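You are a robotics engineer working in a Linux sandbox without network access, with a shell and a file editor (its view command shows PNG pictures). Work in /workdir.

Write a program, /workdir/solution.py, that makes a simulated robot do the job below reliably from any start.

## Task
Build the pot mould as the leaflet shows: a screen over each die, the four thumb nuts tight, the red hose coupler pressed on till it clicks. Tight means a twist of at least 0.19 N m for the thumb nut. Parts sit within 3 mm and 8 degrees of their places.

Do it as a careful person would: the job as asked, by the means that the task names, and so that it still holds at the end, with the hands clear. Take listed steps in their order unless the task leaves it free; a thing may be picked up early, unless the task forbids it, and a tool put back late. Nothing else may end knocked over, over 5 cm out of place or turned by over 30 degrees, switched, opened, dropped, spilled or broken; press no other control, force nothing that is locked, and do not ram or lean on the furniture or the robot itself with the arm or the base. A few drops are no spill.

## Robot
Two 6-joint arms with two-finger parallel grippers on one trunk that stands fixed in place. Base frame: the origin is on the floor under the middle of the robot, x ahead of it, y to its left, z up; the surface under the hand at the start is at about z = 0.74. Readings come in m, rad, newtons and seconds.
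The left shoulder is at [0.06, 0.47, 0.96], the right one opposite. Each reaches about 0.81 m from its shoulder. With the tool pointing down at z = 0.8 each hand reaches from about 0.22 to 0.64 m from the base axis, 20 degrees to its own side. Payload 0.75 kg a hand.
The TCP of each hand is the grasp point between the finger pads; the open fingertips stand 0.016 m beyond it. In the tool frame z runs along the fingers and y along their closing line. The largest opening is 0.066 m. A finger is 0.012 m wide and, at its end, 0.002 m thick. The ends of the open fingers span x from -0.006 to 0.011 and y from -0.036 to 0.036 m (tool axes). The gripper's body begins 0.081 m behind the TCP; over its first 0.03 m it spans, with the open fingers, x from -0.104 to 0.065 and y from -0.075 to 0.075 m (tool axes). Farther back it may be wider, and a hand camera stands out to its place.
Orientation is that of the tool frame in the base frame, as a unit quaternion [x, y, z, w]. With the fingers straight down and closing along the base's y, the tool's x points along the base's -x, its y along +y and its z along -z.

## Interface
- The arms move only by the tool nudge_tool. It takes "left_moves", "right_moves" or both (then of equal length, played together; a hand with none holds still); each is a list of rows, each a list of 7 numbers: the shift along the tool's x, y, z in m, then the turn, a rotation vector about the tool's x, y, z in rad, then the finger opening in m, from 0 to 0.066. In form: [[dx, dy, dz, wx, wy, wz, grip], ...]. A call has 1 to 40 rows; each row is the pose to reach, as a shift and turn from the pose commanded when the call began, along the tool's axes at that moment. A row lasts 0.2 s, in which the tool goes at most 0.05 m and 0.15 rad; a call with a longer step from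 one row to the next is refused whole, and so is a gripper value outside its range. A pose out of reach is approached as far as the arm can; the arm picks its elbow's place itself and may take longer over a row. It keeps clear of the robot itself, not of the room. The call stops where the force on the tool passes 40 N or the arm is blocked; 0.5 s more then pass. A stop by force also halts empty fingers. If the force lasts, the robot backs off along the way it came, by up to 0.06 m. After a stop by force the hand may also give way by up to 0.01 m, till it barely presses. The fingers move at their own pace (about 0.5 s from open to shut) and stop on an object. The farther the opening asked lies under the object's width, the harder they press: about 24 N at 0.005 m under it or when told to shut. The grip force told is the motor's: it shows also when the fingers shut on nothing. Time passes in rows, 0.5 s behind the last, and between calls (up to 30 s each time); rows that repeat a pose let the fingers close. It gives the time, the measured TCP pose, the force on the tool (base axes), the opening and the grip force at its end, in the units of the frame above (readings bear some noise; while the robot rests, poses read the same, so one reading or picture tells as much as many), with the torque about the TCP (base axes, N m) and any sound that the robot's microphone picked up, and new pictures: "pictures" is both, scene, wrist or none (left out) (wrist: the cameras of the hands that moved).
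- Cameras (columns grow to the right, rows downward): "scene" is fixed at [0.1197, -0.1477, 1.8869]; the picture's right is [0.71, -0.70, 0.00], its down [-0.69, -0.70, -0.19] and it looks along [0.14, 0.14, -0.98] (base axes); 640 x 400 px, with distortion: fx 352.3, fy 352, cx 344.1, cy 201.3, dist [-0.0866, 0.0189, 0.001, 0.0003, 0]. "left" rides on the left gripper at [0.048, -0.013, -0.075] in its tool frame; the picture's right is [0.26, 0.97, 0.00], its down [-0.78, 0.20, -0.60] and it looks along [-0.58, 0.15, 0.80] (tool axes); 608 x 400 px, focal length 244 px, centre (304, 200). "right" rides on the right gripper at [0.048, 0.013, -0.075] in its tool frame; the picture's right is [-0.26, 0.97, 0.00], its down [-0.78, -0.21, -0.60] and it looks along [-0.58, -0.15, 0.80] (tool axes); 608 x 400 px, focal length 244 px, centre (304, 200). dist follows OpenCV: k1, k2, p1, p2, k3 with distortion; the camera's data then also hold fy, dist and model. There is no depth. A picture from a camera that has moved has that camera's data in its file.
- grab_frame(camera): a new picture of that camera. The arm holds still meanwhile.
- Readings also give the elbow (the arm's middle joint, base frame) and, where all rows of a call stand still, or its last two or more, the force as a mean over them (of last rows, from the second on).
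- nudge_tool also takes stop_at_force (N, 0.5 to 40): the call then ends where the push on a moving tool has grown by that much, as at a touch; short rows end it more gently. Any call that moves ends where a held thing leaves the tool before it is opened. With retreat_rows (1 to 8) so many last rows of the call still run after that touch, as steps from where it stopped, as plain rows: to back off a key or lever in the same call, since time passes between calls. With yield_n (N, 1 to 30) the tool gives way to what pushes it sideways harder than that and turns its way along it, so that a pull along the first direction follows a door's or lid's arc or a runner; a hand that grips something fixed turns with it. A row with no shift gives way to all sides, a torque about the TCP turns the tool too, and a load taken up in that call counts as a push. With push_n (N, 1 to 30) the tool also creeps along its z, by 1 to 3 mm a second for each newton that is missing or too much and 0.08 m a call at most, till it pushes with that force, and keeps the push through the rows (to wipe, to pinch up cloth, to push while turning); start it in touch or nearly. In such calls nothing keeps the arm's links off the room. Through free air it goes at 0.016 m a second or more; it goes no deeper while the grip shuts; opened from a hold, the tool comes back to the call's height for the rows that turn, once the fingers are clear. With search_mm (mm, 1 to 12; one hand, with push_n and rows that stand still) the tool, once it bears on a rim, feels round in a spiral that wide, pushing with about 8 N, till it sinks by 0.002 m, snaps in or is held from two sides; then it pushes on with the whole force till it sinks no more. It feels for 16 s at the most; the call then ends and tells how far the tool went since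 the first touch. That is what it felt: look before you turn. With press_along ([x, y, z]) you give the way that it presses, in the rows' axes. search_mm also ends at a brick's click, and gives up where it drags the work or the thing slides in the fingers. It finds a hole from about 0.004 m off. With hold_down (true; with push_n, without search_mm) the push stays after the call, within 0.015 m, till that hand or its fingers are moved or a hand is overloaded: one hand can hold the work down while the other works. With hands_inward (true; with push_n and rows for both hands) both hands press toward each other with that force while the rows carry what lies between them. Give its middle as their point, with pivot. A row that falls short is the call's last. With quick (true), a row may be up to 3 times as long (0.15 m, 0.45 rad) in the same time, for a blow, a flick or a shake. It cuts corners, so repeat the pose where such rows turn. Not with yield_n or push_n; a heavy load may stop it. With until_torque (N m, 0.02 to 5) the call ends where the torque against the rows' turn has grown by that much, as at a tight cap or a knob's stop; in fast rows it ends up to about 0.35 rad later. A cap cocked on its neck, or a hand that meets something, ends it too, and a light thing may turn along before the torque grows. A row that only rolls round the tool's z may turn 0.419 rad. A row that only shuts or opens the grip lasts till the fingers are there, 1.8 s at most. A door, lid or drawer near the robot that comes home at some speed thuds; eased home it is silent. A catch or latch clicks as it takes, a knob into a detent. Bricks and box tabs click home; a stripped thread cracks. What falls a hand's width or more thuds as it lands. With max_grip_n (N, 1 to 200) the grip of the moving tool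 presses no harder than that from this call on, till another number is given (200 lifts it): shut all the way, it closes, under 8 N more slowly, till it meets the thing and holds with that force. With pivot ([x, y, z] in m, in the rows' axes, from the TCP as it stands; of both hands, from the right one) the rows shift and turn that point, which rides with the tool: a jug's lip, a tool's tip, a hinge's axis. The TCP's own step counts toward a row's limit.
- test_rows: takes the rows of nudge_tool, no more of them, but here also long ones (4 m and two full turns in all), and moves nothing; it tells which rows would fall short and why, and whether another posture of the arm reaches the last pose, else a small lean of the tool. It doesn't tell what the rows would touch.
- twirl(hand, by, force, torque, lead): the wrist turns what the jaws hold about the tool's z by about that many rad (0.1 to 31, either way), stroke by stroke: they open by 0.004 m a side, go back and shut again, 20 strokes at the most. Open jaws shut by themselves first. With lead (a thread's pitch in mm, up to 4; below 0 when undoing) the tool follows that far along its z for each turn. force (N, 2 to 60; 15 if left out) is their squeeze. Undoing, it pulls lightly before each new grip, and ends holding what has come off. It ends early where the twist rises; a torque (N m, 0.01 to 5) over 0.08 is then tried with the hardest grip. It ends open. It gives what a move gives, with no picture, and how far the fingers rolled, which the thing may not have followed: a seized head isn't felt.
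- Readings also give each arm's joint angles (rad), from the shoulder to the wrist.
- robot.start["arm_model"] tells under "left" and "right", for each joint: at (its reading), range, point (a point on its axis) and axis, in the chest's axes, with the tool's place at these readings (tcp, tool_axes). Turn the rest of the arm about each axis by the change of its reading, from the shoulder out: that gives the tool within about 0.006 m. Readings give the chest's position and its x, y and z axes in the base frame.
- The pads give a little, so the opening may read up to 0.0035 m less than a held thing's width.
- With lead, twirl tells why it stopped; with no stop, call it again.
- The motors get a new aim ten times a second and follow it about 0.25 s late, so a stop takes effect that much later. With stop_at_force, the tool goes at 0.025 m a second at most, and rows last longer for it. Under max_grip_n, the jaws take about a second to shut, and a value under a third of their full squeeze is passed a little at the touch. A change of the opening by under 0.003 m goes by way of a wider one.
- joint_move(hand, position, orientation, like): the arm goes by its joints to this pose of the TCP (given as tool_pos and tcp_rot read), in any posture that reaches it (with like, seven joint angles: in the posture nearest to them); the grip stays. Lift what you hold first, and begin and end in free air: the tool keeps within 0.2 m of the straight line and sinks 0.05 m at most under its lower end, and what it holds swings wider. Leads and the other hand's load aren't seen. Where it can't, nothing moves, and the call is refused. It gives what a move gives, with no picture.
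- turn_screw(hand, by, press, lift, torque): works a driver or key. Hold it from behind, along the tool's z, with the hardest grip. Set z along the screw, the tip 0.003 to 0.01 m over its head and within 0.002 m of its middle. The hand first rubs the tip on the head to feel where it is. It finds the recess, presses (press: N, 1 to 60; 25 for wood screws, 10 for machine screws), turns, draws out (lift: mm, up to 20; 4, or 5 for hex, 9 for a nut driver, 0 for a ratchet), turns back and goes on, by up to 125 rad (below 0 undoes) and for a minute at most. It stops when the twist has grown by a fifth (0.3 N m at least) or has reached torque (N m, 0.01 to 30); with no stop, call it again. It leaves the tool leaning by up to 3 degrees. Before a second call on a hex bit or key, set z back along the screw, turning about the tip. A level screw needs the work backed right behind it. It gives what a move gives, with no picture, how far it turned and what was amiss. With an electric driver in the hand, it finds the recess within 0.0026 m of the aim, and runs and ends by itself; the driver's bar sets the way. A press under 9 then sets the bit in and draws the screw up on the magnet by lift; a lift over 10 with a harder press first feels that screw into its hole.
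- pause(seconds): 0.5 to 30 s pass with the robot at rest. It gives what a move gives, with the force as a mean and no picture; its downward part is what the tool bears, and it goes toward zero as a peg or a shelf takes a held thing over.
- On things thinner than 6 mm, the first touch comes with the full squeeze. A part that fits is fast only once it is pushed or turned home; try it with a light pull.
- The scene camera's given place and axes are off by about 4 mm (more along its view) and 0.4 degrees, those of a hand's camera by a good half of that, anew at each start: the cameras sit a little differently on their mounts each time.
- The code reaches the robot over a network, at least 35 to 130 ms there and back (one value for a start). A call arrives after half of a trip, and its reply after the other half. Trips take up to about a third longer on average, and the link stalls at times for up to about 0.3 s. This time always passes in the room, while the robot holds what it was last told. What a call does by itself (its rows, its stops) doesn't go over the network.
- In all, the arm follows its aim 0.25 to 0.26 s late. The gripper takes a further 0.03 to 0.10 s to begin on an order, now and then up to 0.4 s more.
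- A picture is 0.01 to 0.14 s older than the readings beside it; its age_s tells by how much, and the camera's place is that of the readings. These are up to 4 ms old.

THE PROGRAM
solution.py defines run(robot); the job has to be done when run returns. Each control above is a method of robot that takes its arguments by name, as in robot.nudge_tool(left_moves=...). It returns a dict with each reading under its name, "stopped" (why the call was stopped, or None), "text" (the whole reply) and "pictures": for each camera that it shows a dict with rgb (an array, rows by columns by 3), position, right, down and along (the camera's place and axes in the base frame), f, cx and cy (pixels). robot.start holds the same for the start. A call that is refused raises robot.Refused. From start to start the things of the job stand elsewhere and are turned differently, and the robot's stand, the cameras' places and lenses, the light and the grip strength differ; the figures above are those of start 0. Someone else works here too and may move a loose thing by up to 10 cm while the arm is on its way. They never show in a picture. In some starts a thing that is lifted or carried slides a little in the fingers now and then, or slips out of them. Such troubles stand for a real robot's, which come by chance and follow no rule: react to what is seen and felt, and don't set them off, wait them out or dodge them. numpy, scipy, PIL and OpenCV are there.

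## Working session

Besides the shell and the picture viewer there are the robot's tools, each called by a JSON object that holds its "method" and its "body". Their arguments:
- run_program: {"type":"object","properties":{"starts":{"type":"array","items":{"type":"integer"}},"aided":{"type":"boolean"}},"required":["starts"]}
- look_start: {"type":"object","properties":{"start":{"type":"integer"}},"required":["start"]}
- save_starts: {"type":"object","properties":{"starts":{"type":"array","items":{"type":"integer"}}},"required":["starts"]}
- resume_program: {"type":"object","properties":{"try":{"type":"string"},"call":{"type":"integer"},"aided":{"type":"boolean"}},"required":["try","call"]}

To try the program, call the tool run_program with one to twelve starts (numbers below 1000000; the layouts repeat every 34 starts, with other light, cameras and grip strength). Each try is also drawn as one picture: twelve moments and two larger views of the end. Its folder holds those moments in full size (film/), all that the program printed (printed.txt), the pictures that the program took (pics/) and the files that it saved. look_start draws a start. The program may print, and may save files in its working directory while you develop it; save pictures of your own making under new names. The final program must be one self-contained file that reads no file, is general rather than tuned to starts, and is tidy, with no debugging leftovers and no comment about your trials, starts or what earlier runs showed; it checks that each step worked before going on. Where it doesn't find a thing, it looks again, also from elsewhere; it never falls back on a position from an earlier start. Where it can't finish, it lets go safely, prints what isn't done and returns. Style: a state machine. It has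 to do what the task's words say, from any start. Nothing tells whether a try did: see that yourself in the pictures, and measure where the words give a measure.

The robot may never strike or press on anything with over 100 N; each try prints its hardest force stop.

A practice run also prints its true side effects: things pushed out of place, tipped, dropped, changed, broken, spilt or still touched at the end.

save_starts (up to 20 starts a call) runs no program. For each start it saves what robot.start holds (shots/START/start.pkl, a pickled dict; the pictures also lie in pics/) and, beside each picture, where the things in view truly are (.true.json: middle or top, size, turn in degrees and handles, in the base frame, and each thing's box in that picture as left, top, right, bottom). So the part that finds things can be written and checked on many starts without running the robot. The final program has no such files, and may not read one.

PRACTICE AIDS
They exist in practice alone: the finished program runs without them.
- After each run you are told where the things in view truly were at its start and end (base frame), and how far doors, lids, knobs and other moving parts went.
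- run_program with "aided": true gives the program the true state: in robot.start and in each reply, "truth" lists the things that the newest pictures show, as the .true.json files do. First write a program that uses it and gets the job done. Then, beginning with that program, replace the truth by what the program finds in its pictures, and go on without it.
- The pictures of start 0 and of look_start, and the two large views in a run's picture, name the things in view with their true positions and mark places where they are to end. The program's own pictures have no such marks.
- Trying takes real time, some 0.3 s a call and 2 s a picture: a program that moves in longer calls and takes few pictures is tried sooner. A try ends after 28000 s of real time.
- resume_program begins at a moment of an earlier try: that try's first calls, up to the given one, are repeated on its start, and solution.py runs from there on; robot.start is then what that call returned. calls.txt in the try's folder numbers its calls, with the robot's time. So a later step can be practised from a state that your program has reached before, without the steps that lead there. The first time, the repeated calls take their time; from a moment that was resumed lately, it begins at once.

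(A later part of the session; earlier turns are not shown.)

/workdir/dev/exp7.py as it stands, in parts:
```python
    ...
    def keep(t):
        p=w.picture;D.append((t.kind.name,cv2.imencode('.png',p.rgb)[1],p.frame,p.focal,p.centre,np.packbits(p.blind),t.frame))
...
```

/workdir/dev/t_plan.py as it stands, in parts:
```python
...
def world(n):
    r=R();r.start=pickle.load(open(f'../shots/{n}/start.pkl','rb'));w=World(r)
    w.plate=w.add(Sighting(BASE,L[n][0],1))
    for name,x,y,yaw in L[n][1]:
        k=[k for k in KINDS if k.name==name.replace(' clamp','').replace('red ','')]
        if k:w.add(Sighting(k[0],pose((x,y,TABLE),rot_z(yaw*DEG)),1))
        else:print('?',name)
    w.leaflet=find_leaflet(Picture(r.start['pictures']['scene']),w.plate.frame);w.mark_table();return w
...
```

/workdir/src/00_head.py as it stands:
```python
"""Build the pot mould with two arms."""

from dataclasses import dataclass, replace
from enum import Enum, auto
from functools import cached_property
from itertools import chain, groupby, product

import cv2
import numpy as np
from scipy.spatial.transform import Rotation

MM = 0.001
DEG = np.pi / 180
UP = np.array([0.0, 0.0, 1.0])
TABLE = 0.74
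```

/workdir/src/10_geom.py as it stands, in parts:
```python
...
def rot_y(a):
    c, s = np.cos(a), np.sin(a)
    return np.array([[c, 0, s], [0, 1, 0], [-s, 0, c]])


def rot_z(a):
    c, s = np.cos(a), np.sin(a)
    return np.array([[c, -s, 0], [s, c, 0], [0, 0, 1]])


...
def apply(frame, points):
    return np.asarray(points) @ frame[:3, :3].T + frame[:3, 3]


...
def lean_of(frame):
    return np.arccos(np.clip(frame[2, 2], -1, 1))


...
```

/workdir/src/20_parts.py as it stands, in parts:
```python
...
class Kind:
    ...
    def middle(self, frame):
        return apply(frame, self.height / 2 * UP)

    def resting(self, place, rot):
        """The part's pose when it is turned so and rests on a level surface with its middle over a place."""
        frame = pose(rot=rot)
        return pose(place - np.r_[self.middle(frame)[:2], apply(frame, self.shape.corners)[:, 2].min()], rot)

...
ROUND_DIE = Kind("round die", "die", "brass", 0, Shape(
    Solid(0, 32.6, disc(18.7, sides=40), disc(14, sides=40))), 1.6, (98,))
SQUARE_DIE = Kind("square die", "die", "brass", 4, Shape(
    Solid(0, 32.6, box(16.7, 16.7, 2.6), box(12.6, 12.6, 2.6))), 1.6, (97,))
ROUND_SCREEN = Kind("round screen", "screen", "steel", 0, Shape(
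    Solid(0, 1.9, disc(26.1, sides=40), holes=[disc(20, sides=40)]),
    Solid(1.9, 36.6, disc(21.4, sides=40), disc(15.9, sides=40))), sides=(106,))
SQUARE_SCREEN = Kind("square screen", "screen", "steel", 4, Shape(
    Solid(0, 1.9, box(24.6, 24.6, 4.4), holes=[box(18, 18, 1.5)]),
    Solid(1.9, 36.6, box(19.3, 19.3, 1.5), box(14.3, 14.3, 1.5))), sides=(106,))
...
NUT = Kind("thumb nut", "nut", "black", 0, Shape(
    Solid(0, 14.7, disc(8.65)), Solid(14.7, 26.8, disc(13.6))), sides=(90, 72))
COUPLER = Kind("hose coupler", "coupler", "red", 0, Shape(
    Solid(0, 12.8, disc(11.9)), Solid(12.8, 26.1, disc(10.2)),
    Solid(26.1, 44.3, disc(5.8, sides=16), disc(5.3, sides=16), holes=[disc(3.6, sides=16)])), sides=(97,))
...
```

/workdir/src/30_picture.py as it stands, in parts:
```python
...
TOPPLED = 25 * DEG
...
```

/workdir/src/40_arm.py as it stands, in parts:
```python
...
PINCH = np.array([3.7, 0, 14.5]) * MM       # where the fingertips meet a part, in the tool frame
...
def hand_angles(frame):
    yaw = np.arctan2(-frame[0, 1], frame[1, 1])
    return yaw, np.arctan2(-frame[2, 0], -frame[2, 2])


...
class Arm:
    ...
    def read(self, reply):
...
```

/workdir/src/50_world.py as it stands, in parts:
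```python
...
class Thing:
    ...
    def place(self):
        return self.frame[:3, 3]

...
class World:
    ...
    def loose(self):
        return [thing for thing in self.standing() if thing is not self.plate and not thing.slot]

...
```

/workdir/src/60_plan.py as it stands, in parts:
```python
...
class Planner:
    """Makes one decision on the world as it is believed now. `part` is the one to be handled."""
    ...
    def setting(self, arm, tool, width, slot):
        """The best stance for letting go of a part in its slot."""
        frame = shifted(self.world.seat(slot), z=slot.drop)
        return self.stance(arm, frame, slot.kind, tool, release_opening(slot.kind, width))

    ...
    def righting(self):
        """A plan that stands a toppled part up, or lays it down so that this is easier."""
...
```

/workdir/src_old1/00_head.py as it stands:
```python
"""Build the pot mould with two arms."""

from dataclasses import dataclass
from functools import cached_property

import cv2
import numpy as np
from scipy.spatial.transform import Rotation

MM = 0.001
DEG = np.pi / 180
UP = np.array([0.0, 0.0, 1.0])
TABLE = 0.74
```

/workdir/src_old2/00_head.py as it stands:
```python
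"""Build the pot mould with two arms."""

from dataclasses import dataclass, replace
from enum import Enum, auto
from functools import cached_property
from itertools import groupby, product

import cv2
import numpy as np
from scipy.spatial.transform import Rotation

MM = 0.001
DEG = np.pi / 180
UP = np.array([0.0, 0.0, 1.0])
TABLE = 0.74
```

```bash
cd /workdir && cat src/60_plan.py
```

```text
# ---------------------------------------------------------------------------------------------
# Planning: which arm takes which part, how, and by which way
# ---------------------------------------------------------------------------------------------

CRUISE = TABLE + 0.095      # clear of everything on the table and on the mould
RELAY_COST = 2.5

# Joint angles that a planned pose keeps within, and the stretch before them over which it grows costly.
EASY_LOW = np.array([-2.0, -1.5, 0.42, -2.5, 0.28, -2.85])
EASY_HIGH = np.array([2.0, 1.21, 2.8, 2.5, 2.1, 2.85])
EASY_STRETCH = np.array([0.3, 0.14, 0.45, 1.2, 0.35, 1.2])


def lattice(xs, ys, zs):
    return np.array(list(product(xs, ys, zs))) * MM


FINGER_POINTS = np.vstack([lattice(np.linspace(low, high, 3), ys, [z]) for z, low, high, ys in (
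    (15.6, -1, 8.6, (0, 2.3)), (9, -3.3, 10, (0.6, 5.1)), (2, -5.8, 11.4, (1.3, 8.1)), (-10, -10, 13.9, (2.5, 13.1)),
    (-23, -14.5, 16.5, (3.7, 18.5)), (-40, -21, 22, (5, 26)), (-59, -28, 25, (7, 34)))])
BODY_POINTS = np.vstack([lattice((-28, 28), range(-75, 76, 15), (-81, -115)),
                         lattice((38, 47, 57, 66), (-26, -17, -9, 0), (-66, -75, -83, -92)),
                         lattice((-105, -82, -60), range(-26, 27, 13), (-100, -145))])


def hand_points(arm, opening):
    """Points on the hand's surface in the tool frame."""
    return np.vstack(both_fingers(FINGER_POINTS, opening) + [BODY_POINTS * (1, arm.sign, 1)])


@dataclass(frozen=True, eq=False)
class Grip:
    tool: np.ndarray        # the tool's pose in the part's frame
    width: float
    cost: float

    @property
    def opening(self):
        return min(self.width + 16 * MM, WIDE)


def release_opening(kind, width):
    return width + (3.5 if kind.family == "bar" else 10) * MM


def grips(place, width, tilts, cost=0.0, yaw=0):
    return [Grip(hand_pose(np.array(place) * MM, yaw * DEG, tilt * DEG), width * MM, cost + ((tilt - 15) / 35) ** 2)
            for tilt in tilts]


def bar_grips(web):
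    """Across the bar, near enough to its middle for it to stay level, or on a web between two windows."""
    across = [grip for back in (0, 15, 28, 38)
              for grip in grips((0, -back, 5), 56.7, (0, 15, 25, 33, 40, 44, 48), (back / 28) ** 3, 90)]
    return across + [grip for y in (PITCH / 2, -PITCH / 2) for grip in grips((0, y, 5.5), web, (15, 30, 38, 45), 1)]


def cone_grips(height, width, square):
    """Above the centre of mass; far away, leaning near the top; a square part also askew."""
    high, steep = (0, 0, height + 5), (38, 43, 47, 51, 54)
    found = grips((0, 0, height), width, (0, 15, 25, 33, 40)) + grips(high, width - 1.5, steep, 0.7)
    for yaw in (-28, -14, 14, 28, 45) if square else ():
        found += grips(high, width - 1.5 + abs(yaw) / 4.5, steep, 2 + abs(yaw) / 10, yaw)
    return found


GRIPS = {ROUND_DIE: cone_grips(22, 31.1, False),
         SQUARE_DIE: cone_grips(22, 27.9, True),
         ROUND_SCREEN: cone_grips(25, 35.5, False),
         SQUARE_SCREEN: cone_grips(25, 32, True),
         ROUND_BAR: bar_grips(14.1),
         SQUARE_BAR: bar_grips(18.6),
         NUT: grips((0, 0, 19.5), 27.2, (22, 30, 38)) + grips((0, 0, 22.5), 27.2, (43, 47, 51), 0.5),
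         COUPLER: grips((0, 0, 20), 20.4, (15, 25, 33, 40)) + grips((0, 0, 37), 11.2, (33, 40, 44, 48, 52), 1)}


def toppled_grips(top, foot):
    """From the side of its top or of its foot, each with a height on the part's axis and its width there."""
    return [Grip(hand_pose(height * MM * UP, 0, sign * tilt * DEG) @ pose(3 * MM * UP), width * MM, 0.0)
            for (height, width), tilts in ((top, range(42, 100, 6)), (foot, range(102, 163, 6)))
            for sign, tilt in product((1, -1), tilts)]


TOPPLED_GRIPS = {ROUND_DIE: toppled_grips((18, 32.5), (11, 34.5)),
                 SQUARE_DIE: toppled_grips((18, 29.5), (11, 31.5)),
                 ROUND_SCREEN: toppled_grips((23, 36.5), (1, 52.2)),
                 SQUARE_SCREEN: toppled_grips((23, 33.5), (1, 49.2)),
                 NUT: toppled_grips((21, 27.2), (5, 17.3)),
                 COUPLER: toppled_grips((21, 20.4), (7, 23.8))}


def alike(kind):
    """The turns about its axis that leave a part the same."""
    count = kind.folds or 24
    return [pose(rot=rot_z(2 * np.pi * k / count)) for k in range(count)]


@dataclass
class Plan:
    cost: float = np.inf
    arm: Arm = None
    thing: Thing = None
    grip: Grip = None
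    slot: Slot = None


def cheapest(plans):
    return min(plans, key=lambda plan: plan.cost, default=Plan())


class Planner:
    """Makes one decision on the world as it is believed now. `part` is the one to be handled."""

    def __init__(self, world, part=None, as_filled=()):
        self.world, self.part = world, part
        things = world.standing() + [Thing(slot.kind, world.seat(slot), None) for slot in as_filled]
        self.obstacles = [(thing, inverse(thing.frame)) for thing in things if thing is not part]
        self.known = {}

    # Poses

    def gap_to_things(self, points):
        points = points[points[:, 2] < CRUISE]
        gap = 0.05
        for thing, back in self.obstacles:
            near = points[np.hypot(*(points - thing.middle).T[:2]) < thing.kind.radius + 0.03]
            if len(near):
                gap = min(gap, thing.kind.shape.gaps(apply(back, near)).min())
        return gap

    def gap_to_leaflet(self, points):
        leaflet = self.world.leaflet
        return np.inf if leaflet is None else LEAFLET_ROOM.gaps(apply(inverse(leaflet), points)).min()

    def crowding(self, arm, tool, opening):
        """The cost of the hand's nearness to things, to the leaflet and, fingertips aside, to the table."""
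        local = hand_points(arm, opening)
        points = apply(tool, local)
        gap = min(self.gap_to_things(points), self.gap_to_leaflet(points), points[local[:, 2] < -0.02, 2].min() - TABLE)
        return np.inf if gap < 0 else 3 * max(1 - gap / (12 * MM), 0) ** 3

    @staticmethod
    def strain(arm, tool):
        """The cost of a pose's nearness to the ends of the arm's range. The fingers must point down, side by side."""
        if tool[2, 2] > -0.5 or abs(tool[2, 1]) > 0.14:
            return np.inf
        joints = arm.solve(tool)
        room = np.minimum(joints - EASY_LOW, EASY_HIGH - joints) / EASY_STRETCH
        if room.min() < 0:
            return np.inf
        return 3 * (np.clip(1 - room, 0, 1) ** 2).sum() + 0.03 * (joints[3] ** 2 + joints[5] ** 2)

    def cost(self, arm, tool, opening):
        return self.strain(arm, tool) + self.crowding(arm, tool, opening)

    def stance(self, arm, frame, kind, tool, opening):
        """The best of the like ways to hold a part at `frame`: its cost and the tool in the part's frame."""
        tools = [turn @ tool for turn in alike(kind)]
        best = (np.inf, tool)
        for strain, index in sorted((self.strain(arm, frame @ tool), index) for index, tool in enumerate(tools)):
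            if strain >= best[0]:
                break
            cost = strain + self.crowding(arm, frame @ tools[index], opening)
            if cost < best[0]:
                best = (cost, tools[index])
        return best

    # Ways

    @staticmethod
    def moving_points(arm):
        """Points of the hand and of what it holds, in the tool frame."""
        held = [apply(arm.held.frame, arm.held.kind.shape.corners)] if arm.held else []
        return np.vstack([hand_points(arm, arm.opening)] + held)

    def eased(self, arm, tool):
        """A pose in free air, drawn in or raised until the arm takes it easily and clear of the leaflet."""
        local = self.moving_points(arm)
        for _ in range(60):
            joints = arm.solve(tool)
            if joints[2] < 0.6:
                tool = pose(-4 * MM * rot_z(joints[0])[:, 0]) @ tool
            elif self.gap_to_leaflet(apply(tool, local)) < 5 * MM:
                tool = shifted(tool, x=-5 * MM)
            elif joints[4] < 0.28 or abs(joints[3]) > 2.5:
                tool = shifted(tool, z=8 * MM)
            else:
                break
        return tool

    def aloft(self, arm, tool):
        """The pose raised until the hand and what it holds are at cruising height."""
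        lowest = apply(tool, self.moving_points(arm))[:, 2].min()
        return self.eased(arm, shifted(tool, z=max(CRUISE - lowest, 0)))

    def route(self, arm, goal):
        """Poses that swing the hand to the goal, changing its heading, reach, height, yaw and tilt evenly."""
        def polar(tool):
            wrist = apply(tool, -HAND * UP)
            (yaw, tilt), heading = hand_angles(tool), arm.heading(wrist)
            return np.array([heading, norm((wrist - arm.shoulder)[:2]), apply(tool, PINCH)[2], wrap(yaw - heading), tilt])
        start, end = polar(arm.tool), polar(goal)
        count = int((abs(end - start) / (0.15, 0.08, 0.08, 0.26, 0.13)).max()) + 2
        tools = []
        for heading, reach, height, turn, tilt in np.linspace(start, end, count)[1:-1]:
            tool = hand_pose((0, 0, height), heading + turn, tilt)
            shift = arm.shoulder + rot_z(heading)[:, 0] * reach - apply(tool, -HAND * UP)
            tools.append(self.eased(arm, shifted(tool, *shift[:2])))
        return tools + [goal]

    def stroke(self, arm, place, tilt, opening):
        """The longest run of falling yaws over which the hand can turn about a place at this tilt."""
        yaws = arm.heading(place) + np.arange(112, -113, -8) * DEG
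        runs = groupby(yaws, lambda yaw: self.cost(arm, hand_pose(place, yaw, tilt), opening) < 2.2)
        return max((list(run) for easy, run in runs if easy), key=len, default=[])

    # Plans

    def setting(self, arm, tool, width, slot):
        """The best stance for letting go of a part in its slot."""
        frame = shifted(self.world.seat(slot), z=slot.drop)
        return self.stance(arm, frame, slot.kind, tool, release_opening(slot.kind, width))

    def setting_cost(self, arm, grip, slot):
        if (arm, grip, slot) not in self.known:
            self.known[arm, grip, slot] = self.setting(arm, grip.tool, grip.width, slot)[0]
        return self.known[arm, grip, slot]

    def takings(self, frame, kind, arms):
        """All ways to take up a part that stands at `frame`, as plans without a slot."""
        plans = []
        for arm, grip in product(arms, TOPPLED_GRIPS.get(kind, []) if lean_of(frame) > TOPPLED else GRIPS[kind]):
            if norm((frame[:3, 3] - arm.shoulder)[:2]) < 0.85:
                cost, tool = self.stance(arm, frame, kind, grip.tool, grip.opening)
                if cost < np.inf:
                    plans.append(Plan(cost + grip.cost + 0.4 * arm.parked, arm, self.part, replace(grip, tool=tool)))
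        return sorted(plans, key=lambda plan: plan.cost)

    def direct(self, takings, slot):
        best = Plan()
        for plan in takings:
            if plan.cost < best.cost:
                cost = plan.cost + self.setting_cost(plan.arm, plan.grip, slot)
                best = cheapest([best, replace(plan, cost=cost, slot=slot)])
        return best

    def spare_slots(self, kind, arms, near, most):
        """Free spots on the table, those first that suit these arms and lie near a place."""
        def awkwardness(spot):
            return max(abs(norm((spot - arm.shoulder)[:2]) - 0.45) for arm in arms) + 0.2 * norm(spot - near)
        foot = kind.shape.solids[0].samples[::4, :3]
        slots, taken = [], set()
        for spot in sorted(self.world.table, key=awkwardness):
            if len(taken) < most and all(norm(spot - other) > 0.03 for other in taken):
                for yaw in {0: [0], 2: range(0, 180, 20), 4: [0, 45]}[kind.folds]:
                    frame = pose(spot, rot_z(yaw * DEG))
                    points = apply(frame, foot)
                    room = min(self.gap_to_things(points), self.gap_to_leaflet(points))
                    if room > 14 * MM and self.world.bears(apply(frame, 0.5 * foot[::6])):
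                        slots.append(Slot(kind, inverse(self.world.plate.frame) @ frame, spare=True))
                        taken.add(tuple(spot))
        return slots

    def resting(self, arm, tool, width, spares, limit=np.inf):
        """A plan to put down a part that is held so: upright, nearly so, or on its side with its top to the arm."""
        kind, options = self.part.kind, [(0.0, slot) for slot in spares]
        spots = list(dict.fromkeys(tuple(self.world.seat(slot)[:3, 3]) for slot in spares))[:3 * bool(kind.sides)]
        for spot, tilt, yaw in product(np.array(spots), range(-54, 55, 6), range(0, 360, 30)):
            rot = (hand_pose(spot, yaw * DEG, tilt * DEG) @ inverse(tool))[:3, :3]
            lean, outward = lean_of(rot) / DEG, rot[:, 2] @ rot_z(arm.heading(spot))[:, 0]
            if lean < 17 or abs(lean - kind.sides[0]) < 17 and outward < 0.1:
                slot = Slot(kind, inverse(self.world.plate.frame) @ kind.resting(spot, rot), spare=True)
                options.append((min(0.5 + (lean / 12) ** 2, 10 + ((lean - kind.sides[0]) / 12) ** 2), slot))
        best = Plan(limit)
        for cost, slot in sorted(options, key=lambda option: option[0]):
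            if cost < best.cost:
                best = cheapest([best, Plan(cost + self.setting(arm, tool, width, slot)[0], slot=slot)])
        return best

    def resting_slot(self, arm):
        """A free spot where the arm can put down what it holds."""
        spares = self.spare_slots(self.part.kind, [arm], arm.tool[:3, 3], 12)
        slot = self.resting(arm, inverse(self.part.frame), arm.opening, spares).slot
        if not slot:
            raise Trouble("there is no place to put it down")
        return slot

    def righting(self):
        """A plan that stands a toppled part up, or lays it down so that this is easier."""
        spares = {arm: self.spare_slots(self.part.kind, [arm], self.part.place, 3) for arm in self.world.arms}
        best = Plan()
        for plan in sorted(self.own_takings, key=lambda plan: plan.grip.tool[2, 2]):
            if plan.cost < best.cost:
                rest = self.resting(plan.arm, plan.grip.tool, plan.grip.width, spares[plan.arm], best.cost - plan.cost)
                if rest.slot:
                    best = replace(plan, cost=plan.cost + rest.cost, slot=rest.slot)
        return best

    def relay(self, takings, slot, best):
        """A plan that puts the part where it can be taken anew for the slot, if one beats the best."""
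        for first, second in product(self.world.arms, repeat=2):
            own = [plan for plan in takings if plan.arm is first]
            if not own or own[0].cost + RELAY_COST >= best.cost:
                continue
            least = RELAY_COST + min(grip.cost + self.setting_cost(second, grip, slot) for grip in GRIPS[slot.kind])
            if own[0].cost + least >= best.cost:
                continue
            for spare in self.spare_slots(slot.kind, (first, second), self.part.place, 8):
                leg = self.direct(own, spare)
                if leg.cost + least < best.cost:
                    rest = self.direct(self.takings(self.world.seat(spare), slot.kind, [second]), slot)
                    best = cheapest([best, replace(leg, cost=leg.cost + RELAY_COST + rest.cost)])
        return best

    @cached_property
    def own_takings(self):
        return self.takings(self.part.frame, self.part.kind, self.world.arms)

    def plan(self, slot, due):
        """How to get the part on its way to the slot; one that is not yet due stays on the table."""
        if lean_of(self.part.frame) > TOPPLED:
            return self.righting()
        return self.relay(self.own_takings, slot, self.direct(self.own_takings, slot) if due else Plan())
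```

```bash
cd /workdir && sed -n 1,300p src/90_job.py
```

```text
# ---------------------------------------------------------------------------------------------
# The job
# ---------------------------------------------------------------------------------------------

THREAD = 1.25 * MM / (2 * np.pi)    # how far a nut sinks per rad
TIGHT = 0.21                        # twist above that of a running nut, in N m
SNUG = 0.8 * MM                     # a nut waits this far above the bar, which it would otherwise tip
NUT_HEAD = 19.5 * MM                # how far above its foot a nut is gripped
NUT_OPENING = 40 * MM
MOST_TRIES = 24                     # for one slot


class State(Enum):
    SURVEY = auto()
    CHOOSE = auto()
    SEARCH = auto()
    RECHECK = auto()
    LOCATE = auto()
    GRASP = auto()
    CARRY = auto()
    ALIGN = auto()
    INSERT = auto()
    THREAD = auto()
    SCREW = auto()
    TIGHTEN = auto()
    PRESS = auto()
    RELEASE = auto()
    VERIFY = auto()
    RECOVER = auto()
    GIVE_UP = auto()
    FINISH = auto()
    DONE = auto()


class Job:
    """The state machine. Each state is the method of the same name, which returns the next state."""

    def __init__(self, robot):
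        self.robot = robot
        self.world = World(robot)
        self.steps = leaflet_steps()
        self.state = State.SURVEY
        self.arm = self.world.arms[0]
        self.slot = self.steps[0][0]    # the slot that is due
        self.plan = Plan()
        self.yaw = 0.0                  # of the hand when it sets the part down
        self.sought = []                # families that were looked for in vain
        self.running_twists = []

    def run(self):
        while self.state is not State.DONE:
            log(self.state.name)
            checkpoint(self)
            try:
                self.state = getattr(self, self.state.name.lower())()
            except (Trouble, self.robot.Refused, np.linalg.LinAlgError) as trouble:
                print(f"{self.state.name.lower()}, {self.slot.kind.name}: {trouble}")
                log("TROUBLE", trouble)
                self.slot.tries += 1
                after = State.RECOVER if self.slot.tries <= MOST_TRIES else State.GIVE_UP
                self.state = {State.GIVE_UP: State.FINISH, State.FINISH: State.DONE}.get(self.state, after)
        left = [slot.kind.name for slot in self.open_slots()]
        print("Not done: " + ", ".join(left) if left else "The mould is built.")

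    def open_slots(self):
        return [slot for step in self.steps for slot in step if not slot.filled or slot.fastenings]

    # Moves in free air

    def rise(self):
        """Lift the hand to cruising height, at first straight up."""
        arm = self.arm
        goal = Planner(self.world).aloft(arm, arm.tool)
        climb = goal[2, 3] - arm.tool[2, 3]
        if climb > 6 * MM:
            arm.go(*[shifted(arm.tool, z=share * min(climb, 0.04)) for share in (0.3, 0.6, 1)], goal, pace=0.4)

    def travel(self, tool):
        """Bring the hand over a pose, at cruising height or higher."""
        arm, planner = self.arm, Planner(self.world)
        self.rise()
        if not arm.synced:
            arm.sync()
        arm.trim, arm.parked = np.zeros(6), False
        arm.go(*planner.route(arm, planner.aloft(arm, tool)), pace=0.7 if arm.held else 1.0)

    def park(self):
        arm = self.arm
        if not arm.parked:
            self.travel(arm.forward(np.array([arm.sign, -0.45, 1.9, 0, 1.6, 0])))
            arm.parked = True

    def use(self, arm):
        """Work with this arm, once the other one is out of the way."""
        if arm is not self.arm:
            self.park()
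            self.arm = arm

    def hover(self, arm, tool, opening):
        """Bring an empty hand over a pose."""
        self.use(arm)
        self.rise()
        arm.grip = opening
        self.travel(tool)

    def overlook(self, place, turn=0, tilt=-15, height=0.14, arm=None):
        """Bring a hand's camera over a place, and give that arm."""
        arm = arm or min(self.world.arms, key=lambda arm: norm(arm.shoulder - place) + 0.1 * arm.parked)
        yaw = arm.heading(place) + turn * DEG
        self.hover(arm, hand_pose(np.r_[place[:2], TABLE + height] - 0.04 * rot_z(yaw)[:, 0], yaw, tilt * DEG), WIDE)
        return arm

    def viewpoints(self, families):
        """Yield cameras: where parts of these families were lost, where they may be, then all over the table."""
        world = self.world
        for family in families:
            for turn in (0, 50, -50) if family in world.traces else ():
                yield self.overlook(world.traces[family], turn)
            self.park()
            for sighting in world.sightings(world.scene, world.scene.picture(), family)[:3]:
                for turn, tilt in ((0, -15), (50, 10)):
                    yield self.overlook(sighting.frame[:3, 3], turn, tilt, 0.11)
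        for sign, (x, y) in product((1, -1), ((0.35, 0.5), (0.6, 0.45), (0.62, 0.12), (0.42, 0.28), (0.3, 0.1))):
            yield self.overlook(np.array([x, sign * y, TABLE]))

    # The held part

    def above(self, height, yaw=None):
        """The tool's pose that holds the part this far above its seat."""
        part, seat = self.arm.held, shifted(self.world.seat(self.plan.slot), z=height)
        turn = (self.yaw if yaw is None else yaw) - hand_angles(seat @ inverse(part.frame))[0]
        if part.kind.folds:
            turn -= wrap(turn, 2 * np.pi / part.kind.folds)
        return seat @ pose(rot=rot_z(turn)) @ inverse(part.frame)

    def offset(self):
        """Where the held part's foot is from its seat."""
        return (self.arm.tool @ self.arm.held.frame - self.world.seat(self.plan.slot))[:3, 3]

    def watch_held(self):
        """Make sure that the part is still in the hand, and see how it sits there."""
        seen = self.arm.opening > 5 * MM and self.world.look(self.arm, self.arm.held)
        if self.arm.opening <= 5 * MM:
            raise Trouble("it has slipped out of the fingers")
        if not seen and not self.plan.slot.spare:
            raise Trouble("it is not in the hand as it was")

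    def bring_over(self):
        """Bring the part over its slot, or over a free spot if it cannot go there as it is held."""
        arm, part = self.arm, self.arm.held
        planner, slot = Planner(self.world, part), self.plan.slot
        cost, tool = planner.setting(arm, inverse(part.frame), arm.opening, slot)
        if cost == np.inf:
            self.plan.slot = slot = planner.resting_slot(arm)
            cost, tool = planner.setting(arm, inverse(part.frame), arm.opening, slot)
        tool = self.world.seat(slot) @ tool
        self.yaw, tilt = hand_angles(tool)
        if part.kind is NUT and not slot.spare:
            stroke = planner.stroke(arm, apply(tool, PINCH), tilt, release_opening(NUT, arm.opening))
            self.yaw = stroke[len(stroke) // 6] if stroke else self.yaw
        log("  carry cost %.1f yaw %.0f tilt %.0f" % (cost, self.yaw / DEG, tilt / DEG), arm.solve(self.above(0)), st(arm))
        self.travel(self.above(0))

    def wiggle(self, height, radius, press):
        """Press the part down lightly while leading it round a small circle."""
        tool, axis = self.above(height), self.world.seat(self.plan.slot)[:3, 3]
        sway = min(0.7 * radius / self.arm.held.kind.radius, 3 * DEG)
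        circle = [pose(radius * rot_z(a)[:, 0]) @ turned(tool, axis, rot_z(sway * np.sin(3 * a)))
                  for a in np.linspace(0, 2.5 * np.pi, 16 if radius else 0)]
        self.arm.go(*circle, tool, pace=0.1, press=press)
        log("  wiggle", radius, self.offset() * 1e3, st(self.arm))

    def let_go(self, frame):
        """Open the fingers a little; the part is believed to come to rest at about `frame`."""
        arm, part = self.arm, self.arm.held
        arm.held, arm.load = None, 0.0
        self.expect(part, frame, 1)
        arm.set_grip(release_opening(part.kind, arm.opening))

    def expect(self, part, frame, doubt):
        spread = doubt * np.repeat([1.5 * MM, 2.5 * DEG], 3)
        self.world.put(part, frame, freedom(part.kind, frame, frame[:3, 3], spread))

    def sits_right(self, part, slot):
        """Did the last picture show the part in the slot? A nut may still be high on its stud."""
        seen = inverse(self.world.seat(slot)) @ part.frame
        turn = wrap(yaw_of(seen), 2 * np.pi / part.kind.folds) if part.kind.folds else 0
        away = norm(seen[:2 if part.kind is NUT else 3, 3])
        log("  sits", part.kind.name, fmt(seen), "%.2f/%.2f" % (part.quality, part.share), truth(part.place, .01))
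        return part.quality > Fit.GOOD and away < 3 * MM and max(abs(turn), lean_of(seen)) < 7 * DEG

    # A nut on its stud

    def reach_nut(self):
        """Bring the hand that can turn the nut best to it. Gives the tilt and the yaws of a stroke."""
        planner, head = Planner(self.world, self.plan.thing), self.nut_head()
        options = [(arm, tilt * DEG, planner.stroke(arm, head - self.nut_height() * UP, tilt * DEG, NUT_OPENING))
                   for arm in self.world.arms for tilt in (18, 26, 34, 42)]
        arm, tilt, yaws = max(options, key=lambda option: min(len(option[2]), 22) * (1 + 0.25 * (option[0] is self.arm)))
        if len(yaws) < 3:
            raise Trouble("no hand has room to turn it")
        if norm(apply(arm.tool, PINCH) - head) > 15 * MM:
            over = hand_pose(head + 20 * MM * UP, yaws[0], tilt)
            self.hover(arm, over, NUT_OPENING)
            arm.settle(over, 1.5 * MM)
        return tilt, yaws

    def nut_height(self):
        return self.plan.thing.place[2] - self.world.seat(self.plan.slot)[2, 3]

    def nut_head(self):
        return self.world.seat(self.plan.slot)[:3, 3] + (self.nut_height() + NUT_HEAD) * UP

    def watch_nut(self):
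        nut = self.plan.thing
        self.world.belief.loosen(nut.block, np.diag([0.2 * MM, 0.2 * MM, 1 * MM, 0, 0, 0]) ** 2)
        self.world.look(self.arm)
        log("  nut", (nut.place - self.world.seat(self.plan.slot)[:3, 3]) * 1e3, "%.2f" % nut.quality, truth(nut.place, .01))
        if nut.quality < 0.25:
            raise Trouble("it is not seen on its stud")

    def grip_nut(self, tilt, yaws):
        """Swing the open fingers back round the nut and shut them. Gives the poses of the stroke."""
        arm, head = self.arm, self.nut_head()
        back = yaws[:1 + np.argmin(abs(wrap(yaws - hand_angles(arm.tool)[0])))][::-1]
        arm.slide(hand_pose(head, back[0], tilt), 0.5)
        arm.go(*[hand_pose(head, yaw, tilt) for yaw in back])
        if norm(arm.miss(hand_pose(head, yaws[0], tilt))) > 1.5 * MM:
            arm.settle(hand_pose(head, yaws[0], tilt), 1.2 * MM, tries=2)
        arm.set_grip(0)
        if abs(arm.opening - 2 * NUT.radius) > 5 * MM:
            raise Trouble("the fingers did not close on it")
        room = max(self.nut_height(), 0)
        return [hand_pose(head - min(THREAD * (yaws[0] - yaw), room) * UP, yaw, tilt) for yaw in yaws[1:]]

    def twist(self):
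        """The twist that the hand puts on the nut, beyond that of a running one."""
        return self.arm.moment[2] - np.median(self.running_twists or [0.1])

    # States

    def survey(self):
        """Find the plate, the leaflet and the parts, and calibrate both arms on them."""
        world = self.world
        for self.arm in world.arms:
            self.park()
        cameras = chain([world.scene], self.viewpoints([]))
        while not world.plate:
            camera = next(cameras, None)
            if camera is None:
                print("The base plate is not to be seen.")
                return State.FINISH
            sighting = find_plate(camera.picture())
            log("plate", sighting.merit)
            if sighting.merit > 0.3:
                world.plate = world.add(sighting)
        world.leaflet = find_leaflet(world.scene.picture(), world.plate.frame)
        world.look(world.scene)
        for arm in world.arms[::-1]:
            mounted = False
            for turn, tilt, height in ((0, 10, 0.17), (-80, 0, 0.13), (0, 30, 0.12), (80, 0, 0.13), (150, -20, 0.13)):
                self.overlook(world.plate.place, turn, tilt, height, arm)
                mounted = mounted or arm.fit_mount()
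                world.look(arm)
            log("calibrated", world.turn_doubt(arm) / DEG, arm.errors * 1e3)
            if world.turn_doubt(arm) > 0.3 * DEG:
                raise Trouble(f"the {arm.side} hand's camera does not find the plate")
        world.mark_table()
        return State.CHOOSE

    def plan_for(self, part):
        due = part.kind is self.slot.kind
        slot = self.slot if due else next((slot for slot in self.open_slots() if slot.kind is part.kind), None)
        plan = Planner(self.world, part).plan(slot, due) if slot else Plan()
        return replace(plan, cost=plan.cost + part.failures)

    def shut_in_later(self, part):
        """Will the part be much harder to reach once the screens stand on the mould?"""
        screens = [slot for slot in self.open_slots() if slot.kind.family == "screen"]
        if not screens or part.kind is self.slot.kind or part.place[0] < self.world.plate.place[0]:
            return False
        later = cheapest(Planner(self.world, part, screens).own_takings).cost
        return later > 3 and later > cheapest(Planner(self.world, part).own_takings).cost + 1.5

    def urgency(self, slot):
        """Within a step, far slots are filled first; then the nuts are tightened in rounds."""
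        reach = min(norm(self.world.seat(slot)[:3, 3] - arm.shoulder) for arm in self.world.arms)
        return not slot.filled, slot.fastenings, reach

    def choose(self):
        """Pick the slot that is due, and the part that gets there best."""
        world, slots = self.world, self.open_slots()
        if not slots:
            return State.FINISH
        self.slot = slot = max((slot for slot in slots if slot.kind is slots[0].kind), key=self.urgency)
        slot.tries += 1
        if slot.tries > MOST_TRIES:
            return State.GIVE_UP
        for part in world.things:
            if part.slot is slot:
```

```bash
cd /workdir && sed -n 300,570p src/90_job.py; cat dev/t_plan.py
```

```text
            if part.slot is slot:
                self.plan = Plan(thing=part, slot=slot)
                return State.TIGHTEN if slot.filled else State.VERIFY
        parts = [part for part in world.loose() if part.kind is slot.kind]
        if not parts and slot.kind.family in self.sought:
            self.sought.remove(slot.kind.family)
        if set(world.lacking()) - set(self.sought):
            return State.SEARCH
        for choice in (filter(self.shut_in_later, world.loose()), parts):
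            self.plan = cheapest(map(self.plan_for, choice))
            if self.plan.arm:
                return State.LOCATE
        return State.RECHECK

    def search(self):
        """Look for the parts that are missing."""
        families = [family for family in self.world.lacking() if family not in self.sought]
        for camera in self.viewpoints(families):
            self.world.look(camera)
            if set(families) - set(self.world.lacking()):
                return State.CHOOSE
        self.sought += families
        self.slot.tries += MOST_TRIES // 4
        raise Trouble(f"a {families[0]} is not to be seen")

    def recheck(self):
        """No known part will do for the slot: look closely at the most doubtful one of its family."""
        parts = [part for part in self.world.loose() if part.kind.family == self.slot.kind.family]
        if not parts:
            raise Trouble("none is left")
        part = min(parts, key=lambda part: part.sure + part.failures)
        part.failures += part.sure
        self.world.look(self.overlook(part.middle, 40 * (part.failures % 3 - 1), 0, 0.11), part)
        return State.CHOOSE

    def locate(self):
        """Look at the part from above, and plan anew with what is seen."""
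        plan, part = self.plan, self.plan.thing
        tool = part.frame @ plan.grip.tool
        yaw, tilt = hand_angles(tool)
        self.hover(plan.arm, pose(-0.055 * np.tan(max(tilt, 0)) * rot_z(yaw)[:, 0]) @ tool, WIDE)
        if not self.world.look(self.arm, part):
            raise Trouble("it is not where it was")
        self.plan = self.plan_for(part)
        return State.GRASP if part.kind is plan.slot.kind and self.plan.arm is self.arm else State.CHOOSE

    def grasp(self):
        """Come down on the part, with a last look from near by, shut the fingers and lift it."""
        arm, world, part, grip = self.arm, self.world, self.plan.thing, self.plan.grip
        log("  plan", part.kind.name, fmt(part.frame), arm.side, "cost %.1f tilt %.0f" % (self.plan.cost, hand_angles(part.frame @ grip.tool)[1] / DEG), apply(grip.tool, PINCH) * 1e3, "to", fmt(self.plan.slot.frame), arm.solve(part.frame @ grip.tool))
        before, tool = part.frame, part.frame @ grip.tool
        top = apply(part.frame, part.kind.shape.corners)[:, 2].max() - apply(tool, PINCH)[2]
        self.hover(arm, tool, grip.opening)
        arm.settle(shifted(tool, z=top + 20 * MM), 2 * MM)
        if not world.look(arm, part) or part.kind is not self.plan.slot.kind or (
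                abs(between(before, part.frame)) > np.repeat([8 * MM, 8 * DEG], 3)).any():
            raise Trouble("it is not as it seemed from above")
        tool = part.frame @ grip.tool
        arm.settle(shifted(tool, z=top + 9 * MM), 1.2 * MM)
        arm.slide(tool, 0.15)
        if arm.miss(tool)[2] > 5 * MM:
            raise Trouble("the fingers do not get round it")
        if norm(arm.miss(tool)) > 1.2 * MM:
            arm.learn(0.5)
            arm.settle(tool, 1 * MM, tries=2)
        arm.set_grip(0)
        log("  shut", arm.miss(tool) * 1e3, st(arm), truth(part.middle))
        if abs(arm.opening - grip.width) > 7 * MM:
            raise Trouble("the fingers did not close on it")
        arm.held, arm.load = part, part.kind.weight
        centred = pose(-arm.miss(tool) @ tool[:3, :3] * (1, 0, 1)) @ inverse(grip.tool)
        world.put(part, centred, held_freedom(part.kind, centred))
        self.rise()
        return State.CARRY

    def carry(self):
        self.watch_held()
        self.bring_over()
        return State.ALIGN

    def align(self):
        """Come down to just above the slot's mouth, watching the part and the plate together."""
        arm, slot = self.arm, self.plan.slot
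        self.watch_held()
        for height in (slot.entry + 14 * MM, slot.mouth + 7 * MM):
            arm.settle(self.above(height), 1.5 * MM)
            if height < slot.mouth + 10 * MM or slot.entry > slot.mouth:
                self.watch_held()
        arm.settle(self.above(slot.mouth + 3.5 * MM), 0.6 * MM, tries=5)
        log("  over", self.offset() * 1e3, st(arm), truth(self.world.seat(slot)[:3, 3], .01))
        arm.heard = ""
        return State.THREAD if slot.kind is NUT and not slot.spare else State.INSERT

    def insert(self):
        """Feel the part into the slot's mouth and down onto its seat."""
        slot = self.plan.slot
        if not slot.spare:
            for radius in np.array([0, 1.5, 2.5, 4]) * MM:
                self.wiggle(slot.mouth - 2 * MM, radius, 2.5)
                if self.offset()[2] < slot.mouth - 3 * MM and norm(self.offset()[:2]) < 6 * MM:
                    break
            else:
                raise Trouble("it does not go in")
            if slot.kind is COUPLER:
                return State.PRESS
        for radius in np.array([0, 1.5, 2.5]) * MM:
            self.wiggle(slot.drop, radius, 0 if slot.drop else 1.5 + radius / MM)
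            if self.offset()[2] < 1.3 * slot.drop + 2 * MM or slot.spare:
                return State.RELEASE
        raise Trouble("it does not go down to its seat")

    def thread(self):
        """Start the nut on its stud with the grip that brought it, and try it with a light pull."""
        arm, slot = self.arm, self.plan.slot
        height = slot.mouth - 1.3 * MM
        for radius in (0, 1.5 * MM):
            self.wiggle(height, radius, 3)
        stroke = Planner(self.world, arm.held).stroke(
            arm, apply(arm.tool, PINCH), hand_angles(arm.tool)[1], release_opening(NUT, arm.opening))
        yaws = [self.yaw] + [yaw for yaw in stroke if yaw < self.yaw]
        tools = [self.above(height - THREAD * (self.yaw - yaw), yaw) for yaw in yaws]
        arm.go(*tools, press=3)
        started = self.offset()[2]
        log("  turned", (self.yaw - yaws[-1]) / DEG, self.offset() * 1e3, st(arm))
        arm.go(shifted(tools[-1], z=2 * MM), press=-3)
        log("  pulled", self.offset() * 1e3, st(arm))
        if self.offset()[2] > started + 3 * MM:
            raise Trouble("its thread has not caught")
        arm.go(tools[-1])
        self.let_go(shifted(self.world.seat(slot), z=started))
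        self.plan.thing.slot = slot
        return State.SCREW

    def screw(self):
        """Run the nut down, stroke by stroke, until it is just above the bar."""
        tilt, yaws = self.reach_nut()
        arm, stiff = self.arm, 0
        for _ in range(int(20 * MM / THREAD / (yaws[0] - yaws[-1]))):
            self.watch_nut()
            rest = self.nut_height() - SNUG
            if rest < (1.7 if stiff else 0.25) * MM:
                return State.RELEASE
            if stiff > 2:
                raise Trouble("it has jammed")
            arm.go(*self.grip_nut(tilt, [yaw for yaw in yaws if THREAD * (yaw - yaws[-1]) < rest]))
            stiff = stiff + 1 if self.twist() > TIGHT / 2 else 0
            self.running_twists.append(arm.moment[2])
            log("  stroke", len(yaws), tilt / DEG, (apply(arm.tool, PINCH) - self.nut_head()) * 1e3, st(arm))
            arm.set_grip(NUT_OPENING)
        raise Trouble("it does not run down")

    def tighten(self):
        """Turn the nut in short steps, until the twist has twice been felt to be high."""
        tilt, yaws = self.reach_nut()
        arm, felt = self.arm, 0
        for _ in range(int(4 * MM / THREAD / (yaws[0] - yaws[-1]))):
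            self.watch_nut()
            tools = self.grip_nut(tilt, yaws)
            for first in range(0, len(tools), 4):
                arm.go(*tools[first:first + 4], pace=0.5)
                felt += self.twist() > TIGHT
                log("  twist %.2f" % self.twist(), arm.miss(tools[0]) * 1e3, st(arm))
                if felt == 2 or self.twist() > TIGHT / 2 and norm(arm.miss(tools[0])[:2]) > 3 * MM:
                    break
            arm.set_grip(NUT_OPENING)
            if felt == 2:
                self.slot.fastenings -= 1
                return State.RELEASE
        raise Trouble("it does not get tight")

    def press(self):
        """Press the coupler down, harder and harder, until it clicks."""
        for force in range(5, 33, 3):
            self.wiggle(max(self.offset()[2] - 1 * MM, 0), 0, force)
            if "snap" in self.arm.heard or "click" in self.arm.heard:
                self.slot.fastenings = 0
                return State.RELEASE
        raise Trouble("it does not click")

    def release(self):
        """Let go, draw back and look."""
        arm, world, part, slot = self.arm, self.world, self.plan.thing, self.plan.slot
        seat = world.seat(slot)
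        if arm.held:
            if not slot.drop:
                arm.go(self.above(self.offset()[2]), press=arm.load)
            self.let_go(seat)
        if not slot.spare:
            part.slot = slot
        elif lean_of(seat) < 1 * DEG:
            world.put(part, seat, resting_freedom(part.kind, seat, 3 * MM))
        else:
            world.forget(part, part.middle)
        arm.slide(shifted(arm.tool, z=0.035), 0.3)
        for other in world.things:
            if other.slot:
                world.belief.loosen(other.block, np.diag([0.2 * MM] * 3 + [0.3 * DEG] * 3) ** 2)
        world.look(arm)
        return State.CHOOSE if slot.spare else State.VERIFY

    def verify(self):
        """Check that the part sits right, if need be from other sides. If not, it is to be taken anew."""
        world, part, slot = self.world, self.plan.thing, self.plan.slot
        views = [(0, 20), (50, 10), (-50, 10)]
        while not self.sits_right(part, slot):
            if not views:
                part.slot, slot.fastenings = None, FASTENINGS.get(slot.kind, 0)
                if part.quality < Fit.GOOD:
                    world.forget(part, part.place)
                raise Trouble("it does not sit right")
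            self.expect(part, part.frame if part.quality > Fit.GOOD or part.kind is NUT else world.seat(slot), 3)
            world.look(self.overlook(part.place, *views.pop(0), height=0.11))
        if part.kind is NUT and self.nut_height() > 2.8 * MM:
            slot.tries += 1
            return State.SCREW if slot.tries <= MOST_TRIES else State.GIVE_UP
        if part.kind is COUPLER and slot.fastenings:
            part.slot = None
            raise Trouble("it has not clicked")
        slot.filled = True
        return State.CHOOSE

    def recover(self):
        """Get the hand free, and go on with the part or without it."""
        arm, world, part, slot = self.arm, self.world, self.arm.held, self.plan.slot
        self.slot.filled = False
        if self.plan.thing:
            self.plan.thing.failures += 1
        arm.wait()
        if part and arm.opening <= 5 * MM:
            if not slot.spare and norm(self.offset()[:2]) < 10 * MM:
                part.slot = slot
                self.expect(part, shifted(world.seat(slot), z=slot.mouth * (part.kind is NUT)), 3)
                part.quality = 0.0
            else:
                world.forget(part, apply(arm.tool, PINCH))
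            arm.held, arm.load = None, 0.0
        if not arm.held and arm.grip == 0:
            arm.set_grip(arm.opening + 10 * MM)
        self.rise()
        if world.table is None:
            return State.SURVEY
        if not arm.held:
            return State.CHOOSE
        if part.failures % 2 == 0:
            self.plan.slot = Planner(world, part).resting_slot(arm)
        return State.CARRY

    def give_up(self):
        """Set down on the table what the hand holds, and open it."""
        arm = self.arm
        if arm.held and arm.opening > 5 * MM:
            self.rise()
            self.plan.slot = Planner(self.world, arm.held).resting_slot(arm)
            self.bring_over()
            self.wiggle(0, 0, 2)
            self.let_go(self.world.seat(self.plan.slot))
        elif arm.grip == 0:
            arm.set_grip(arm.opening + 10 * MM)
        return State.FINISH

    def finish(self):
        self.park()
        return State.DONE


def run(robot):
    robot = _Counted(robot)
    Job(robot).run()
import pickle,sys,time,glob,os
os.chdir('/workdir/tmp')
for f in ['../src/00_head.py','../dev/debug.py']+sorted(glob.glob('../src/[1-8]*.py')):exec(open(f).read())
L=pickle.load(open('layouts.pkl','rb'))
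class R:pass
def world(n):
    r=R();r.start=pickle.load(open(f'../shots/{n}/start.pkl','rb'));w=World(r)
    w.plate=w.add(Sighting(BASE,L[n][0],1))
    for name,x,y,yaw in L[n][1]:
        k=[k for k in KINDS if k.name==name.replace(' clamp','').replace('red ','')]
        if k:w.add(Sighting(k[0],pose((x,y,TABLE),rot_z(yaw*DEG)),1))
        else:print('?',name)
    w.leaflet=find_leaflet(Picture(r.start['pictures']['scene']),w.plate.frame);w.mark_table();return w
if __name__=='__main__':
  for n in map(int,sys.argv[1:]):
    w=world(n);out=[];t0=time.time()
    for step in leaflet_steps():
        while step:
            slot=max(step,key=lambda s:min(norm(w.seat(s)[:3,3]-a.shoulder) for a in w.arms))
            c=[t for t in w.loose() if t.kind is slot.kind]
            if not c:
                t=w.add(Sighting(slot.kind,pose(),1));s=Planner(w,t).spare_slots(slot.kind,w.arms,w.plate.place,1);t.frame=w.seat(s[0]);c=[t];out.append('?')
            p=cheapest(Planner(w,t).plan(slot,True) for t in c)
            if p.arm is None:out.append('%s:NONE'%slot.kind.name);t=c[0];p.slot=slot;p.thing=t
            else:
                pi=apply(p.grip.tool,PINCH)*1e3
                if p.cost-2.5*p.slot.spare>2.5 or slot.kind.family=='bar':out.append('%s%s:%s%.1f/t%.0f%s'%('RELAY-' if p.slot.spare else '',slot.kind.name[0]+slot.kind.family,p.arm.side[0],p.cost,hand_angles(p.grip.tool)[1]/DEG,'/o%.0f/w%.0f'%(abs(pi[1]),p.grip.width*1e3) if slot.kind.family in('bar','coupler') else ''))
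            p.thing.frame=w.seat(p.slot)
            if not p.slot.spare:p.thing.slot=slot;step.remove(slot)
    print(n,w.plate.place[:2],'%.0fs'%(time.time()-t0),*out,flush=True)
```

```bash
cd /workdir && export OMP_NUM_THREADS=1 && (timeout 550 python3 dev/t_plan.py 0 20 16 2>&1 | cut -c1-600 | head -30) & cd /workdir; export OMP_NUM_THREADS=1; cat > dev/t_right.py <<'E'
import sys
sys.argv=sys.argv[:1]+[]; 
exec(open('/workdir/dev/t_plan.py').read().split("if __name__")[0])
w=world(0)
print(w.plate.place)
rng=np.random.default_rng(0)
for kind in (ROUND_DIE,SQUARE_DIE,ROUND_SCREEN,SQUARE_SCREEN,NUT,COUPLER):
    for lean in kind.sides+(180,):
        for yaw in ((0,90,180) if lean<180 else (20,)):
            t=[t for t in w.loose() if t.kind is kind][0]; keep=t.frame
            t.frame=kind.resting(np.r_[t.place[:2],TABLE],rot_z(yaw*DEG)@rot_y(lean*DEG))
            out=[];t0=time.time()
            for k in range(5):
                if lean_of(t.frame)<TOPPLED:break
                p=Planner(w,t).righting()
                if not p.arm: out.append('NONE');break
                tool=t.frame@p.grip.tool
                seat=w.seat(p.slot)
                c,tl=Planner(w,t).setting(p.arm,p.grip.tool,p.grip.width,p.slot)
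                out.append('%s c%.1f pick t%.0f h%.0f -> lean %.0f t%.0f'%(p.arm.side[0],p.cost,hand_angles(tool)[1]/DEG,apply(p.grip.tool,PINCH)[2]*1e3,lean_of(seat)/DEG,hand_angles(seat@tl)[1]/DEG))
                t.frame=seat
                if lean_of(seat)>TOPPLED:
                    a=seat[:3,2];t.frame=kind.resting(np.r_[kind.middle(seat)[:2],TABLE],rot_z(np.arctan2(a[1],a[0]))@rot_y(kind.sides[0]*DEG))
            print(kind.name,keep[:2,3],lean,yaw,'%.1fs'%(time.time()-t0),' | '.join(out),flush=True)
            t.frame=keep
E
timeout 550 python3 dev/t_right.py 2>&1 | cut -c1-300 | head -50; wait
```

```text
0 [0.43 0.03] 5s rscreen:r3.1/t33 sscreen:r3.2/t25 rbar:l0.3/t15/o0/w57 sbar:r1.3/t15/o0/w57
20 [0.55 0.03] 26s RELAY-sdie:l17.0/t47 rbar:l6.1/t44/o28/w57 sbar:r3.5/t40/o15/w57 ? RELAY-hcoupler:r5.3/t15/o0/w20 hcoupler:l2.7/t44/o0/w11
16 [0.55 0.02] 21s rbar:l7.4/t48/o28/w57 RELAY-sbar:r6.7/t38/o30/w19 sbar:l1.7/t33/o15/w57 RELAY-hcoupler:r7.8/t40/o0/w20 hcoupler:l3.7/t48/o0/w11
[0.43 0.03 0.74]
round die [0.6  0.21] 98 0 2.7s l c10.2 pick t10 h12 -> lean 96 t12 | l c1.4 pick t50 h16 -> lean 0 t-48
round die [0.6  0.21] 98 90 0.7s l c0.3 pick t50 h16 -> lean 0 t-48
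round die [0.6  0.21] 98 180 0.7s l c1.9 pick t50 h16 -> lean 0 t-48
round die [0.6  0.21] 180 20 4.5s l c10.1 pick t36 h13 -> lean 96 t-48 | l c1.7 pick t-44 h16 -> lean 0 t54
square die [0.47 0.25] 97 0 0.7s l c2.8 pick t-31 h17 -> lean 12 t54
square die [0.47 0.25] 97 90 1.2s l c1.3 pick t49 h16 -> lean 0 t-48
square die [0.47 0.25] 97 180 1.1s l c3.9 pick t43 h16 -> lean 6 t-48
square die [0.47 0.25] 180 20 1.5s l c10.6 pick t30 h14 -> lean 102 t-48 | l c4.1 pick t37 h16 -> lean 12 t-48
round screen [ 0.29 -0.46] 106 0 1.5s r c1.6 pick t-46 h22 -> lean 0 t60
round screen [ 0.29 -0.46] 106 90 1.7s r c1.6 pick t-46 h22 -> lean 0 t60
round screen [ 0.29 -0.46] 106 180 2.2s r c10.0 pick t-26 h3 -> lean 108 t-24 | r c10.0 pick t-20 h3 -> lean 108 t-18 | r c10.0 pick t-20 h3 -> lean 108 t-18 | r c10.0 pick t-20 h3 -> lean 108 t-18 | r c10.0 pick t-20 h3 -> lean 108 t-18
round screen [ 0.29 -0.46] 180 20 2.1s r c10.3 pick t-54 h3 -> lean 108 t18 | r c1.6 pick t-46 h22 -> lean 0 t60
square screen [ 0.36 -0.2 ] 106 0 1.1s r c1.7 pick t-46 h22 -> lean 0 t60
square screen [ 0.36 -0.2 ] 106 90 0.8s r c4.5 pick t-40 h22 -> lean 12 t54
square screen [ 0.36 -0.2 ] 106 180 1.1s r c2.6 pick t-46 h22 -> lean 0 t60
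square screen [ 0.36 -0.2 ] 180 20 1.8s r c10.3 pick t24 h4 -> lean 108 t-48 | r c2.5 pick t58 h21 -> lean 0 t-48
thumb nut [0.33 0.24] 90 0 3.6s l c1.7 pick t-36 h19 -> lean 0 t54
thumb nut [0.33 0.24] 90 90 4.9s l c1.5 pick t-42 h19 -> lean 0 t48
thumb nut [0.33 0.24] 90 180 4.9s l c2.0 pick t-42 h19 -> lean 0 t48
thumb nut [0.33 0.24] 72 0 4.4s l c1.0 pick t-30 h19 -> lean 0 t42
thumb nut [0.33 0.24] 72 90 2.6s l c1.2 pick t24 h19 -> lean 0 t-48
thumb nut [0.33 0.24] 72 180 2.6s l c2.0 pick t24 h19 -> lean 0 t-48
thumb nut [0.33 0.24] 180 20 3.9s l c11.1 pick t-48 h7 -> lean 90 t42 | l c10.2 pick t-36 h7 -> lean 90 t-36 | l c1.1 pick t42 h19 -> lean 0 t-48
hose coupler [0.25 0.01] 97 0 3.4s l c2.4 pick t-31 h20 -> lean 12 t56
hose coupler [0.25 0.01] 97 90 3.5s l c3.6 pick t-43 h19 -> lean 0 t54
hose coupler [0.25 0.01] 97 180 3.8s r c0.8 pick t49 h19 -> lean 0 t-48
hose coupler [0.25 0.01] 180 20 3.9s r c10.3 pick t36 h9 -> lean 102 t-42 | r c3.8 pick t37 h19 -> lean 12 t-48
```

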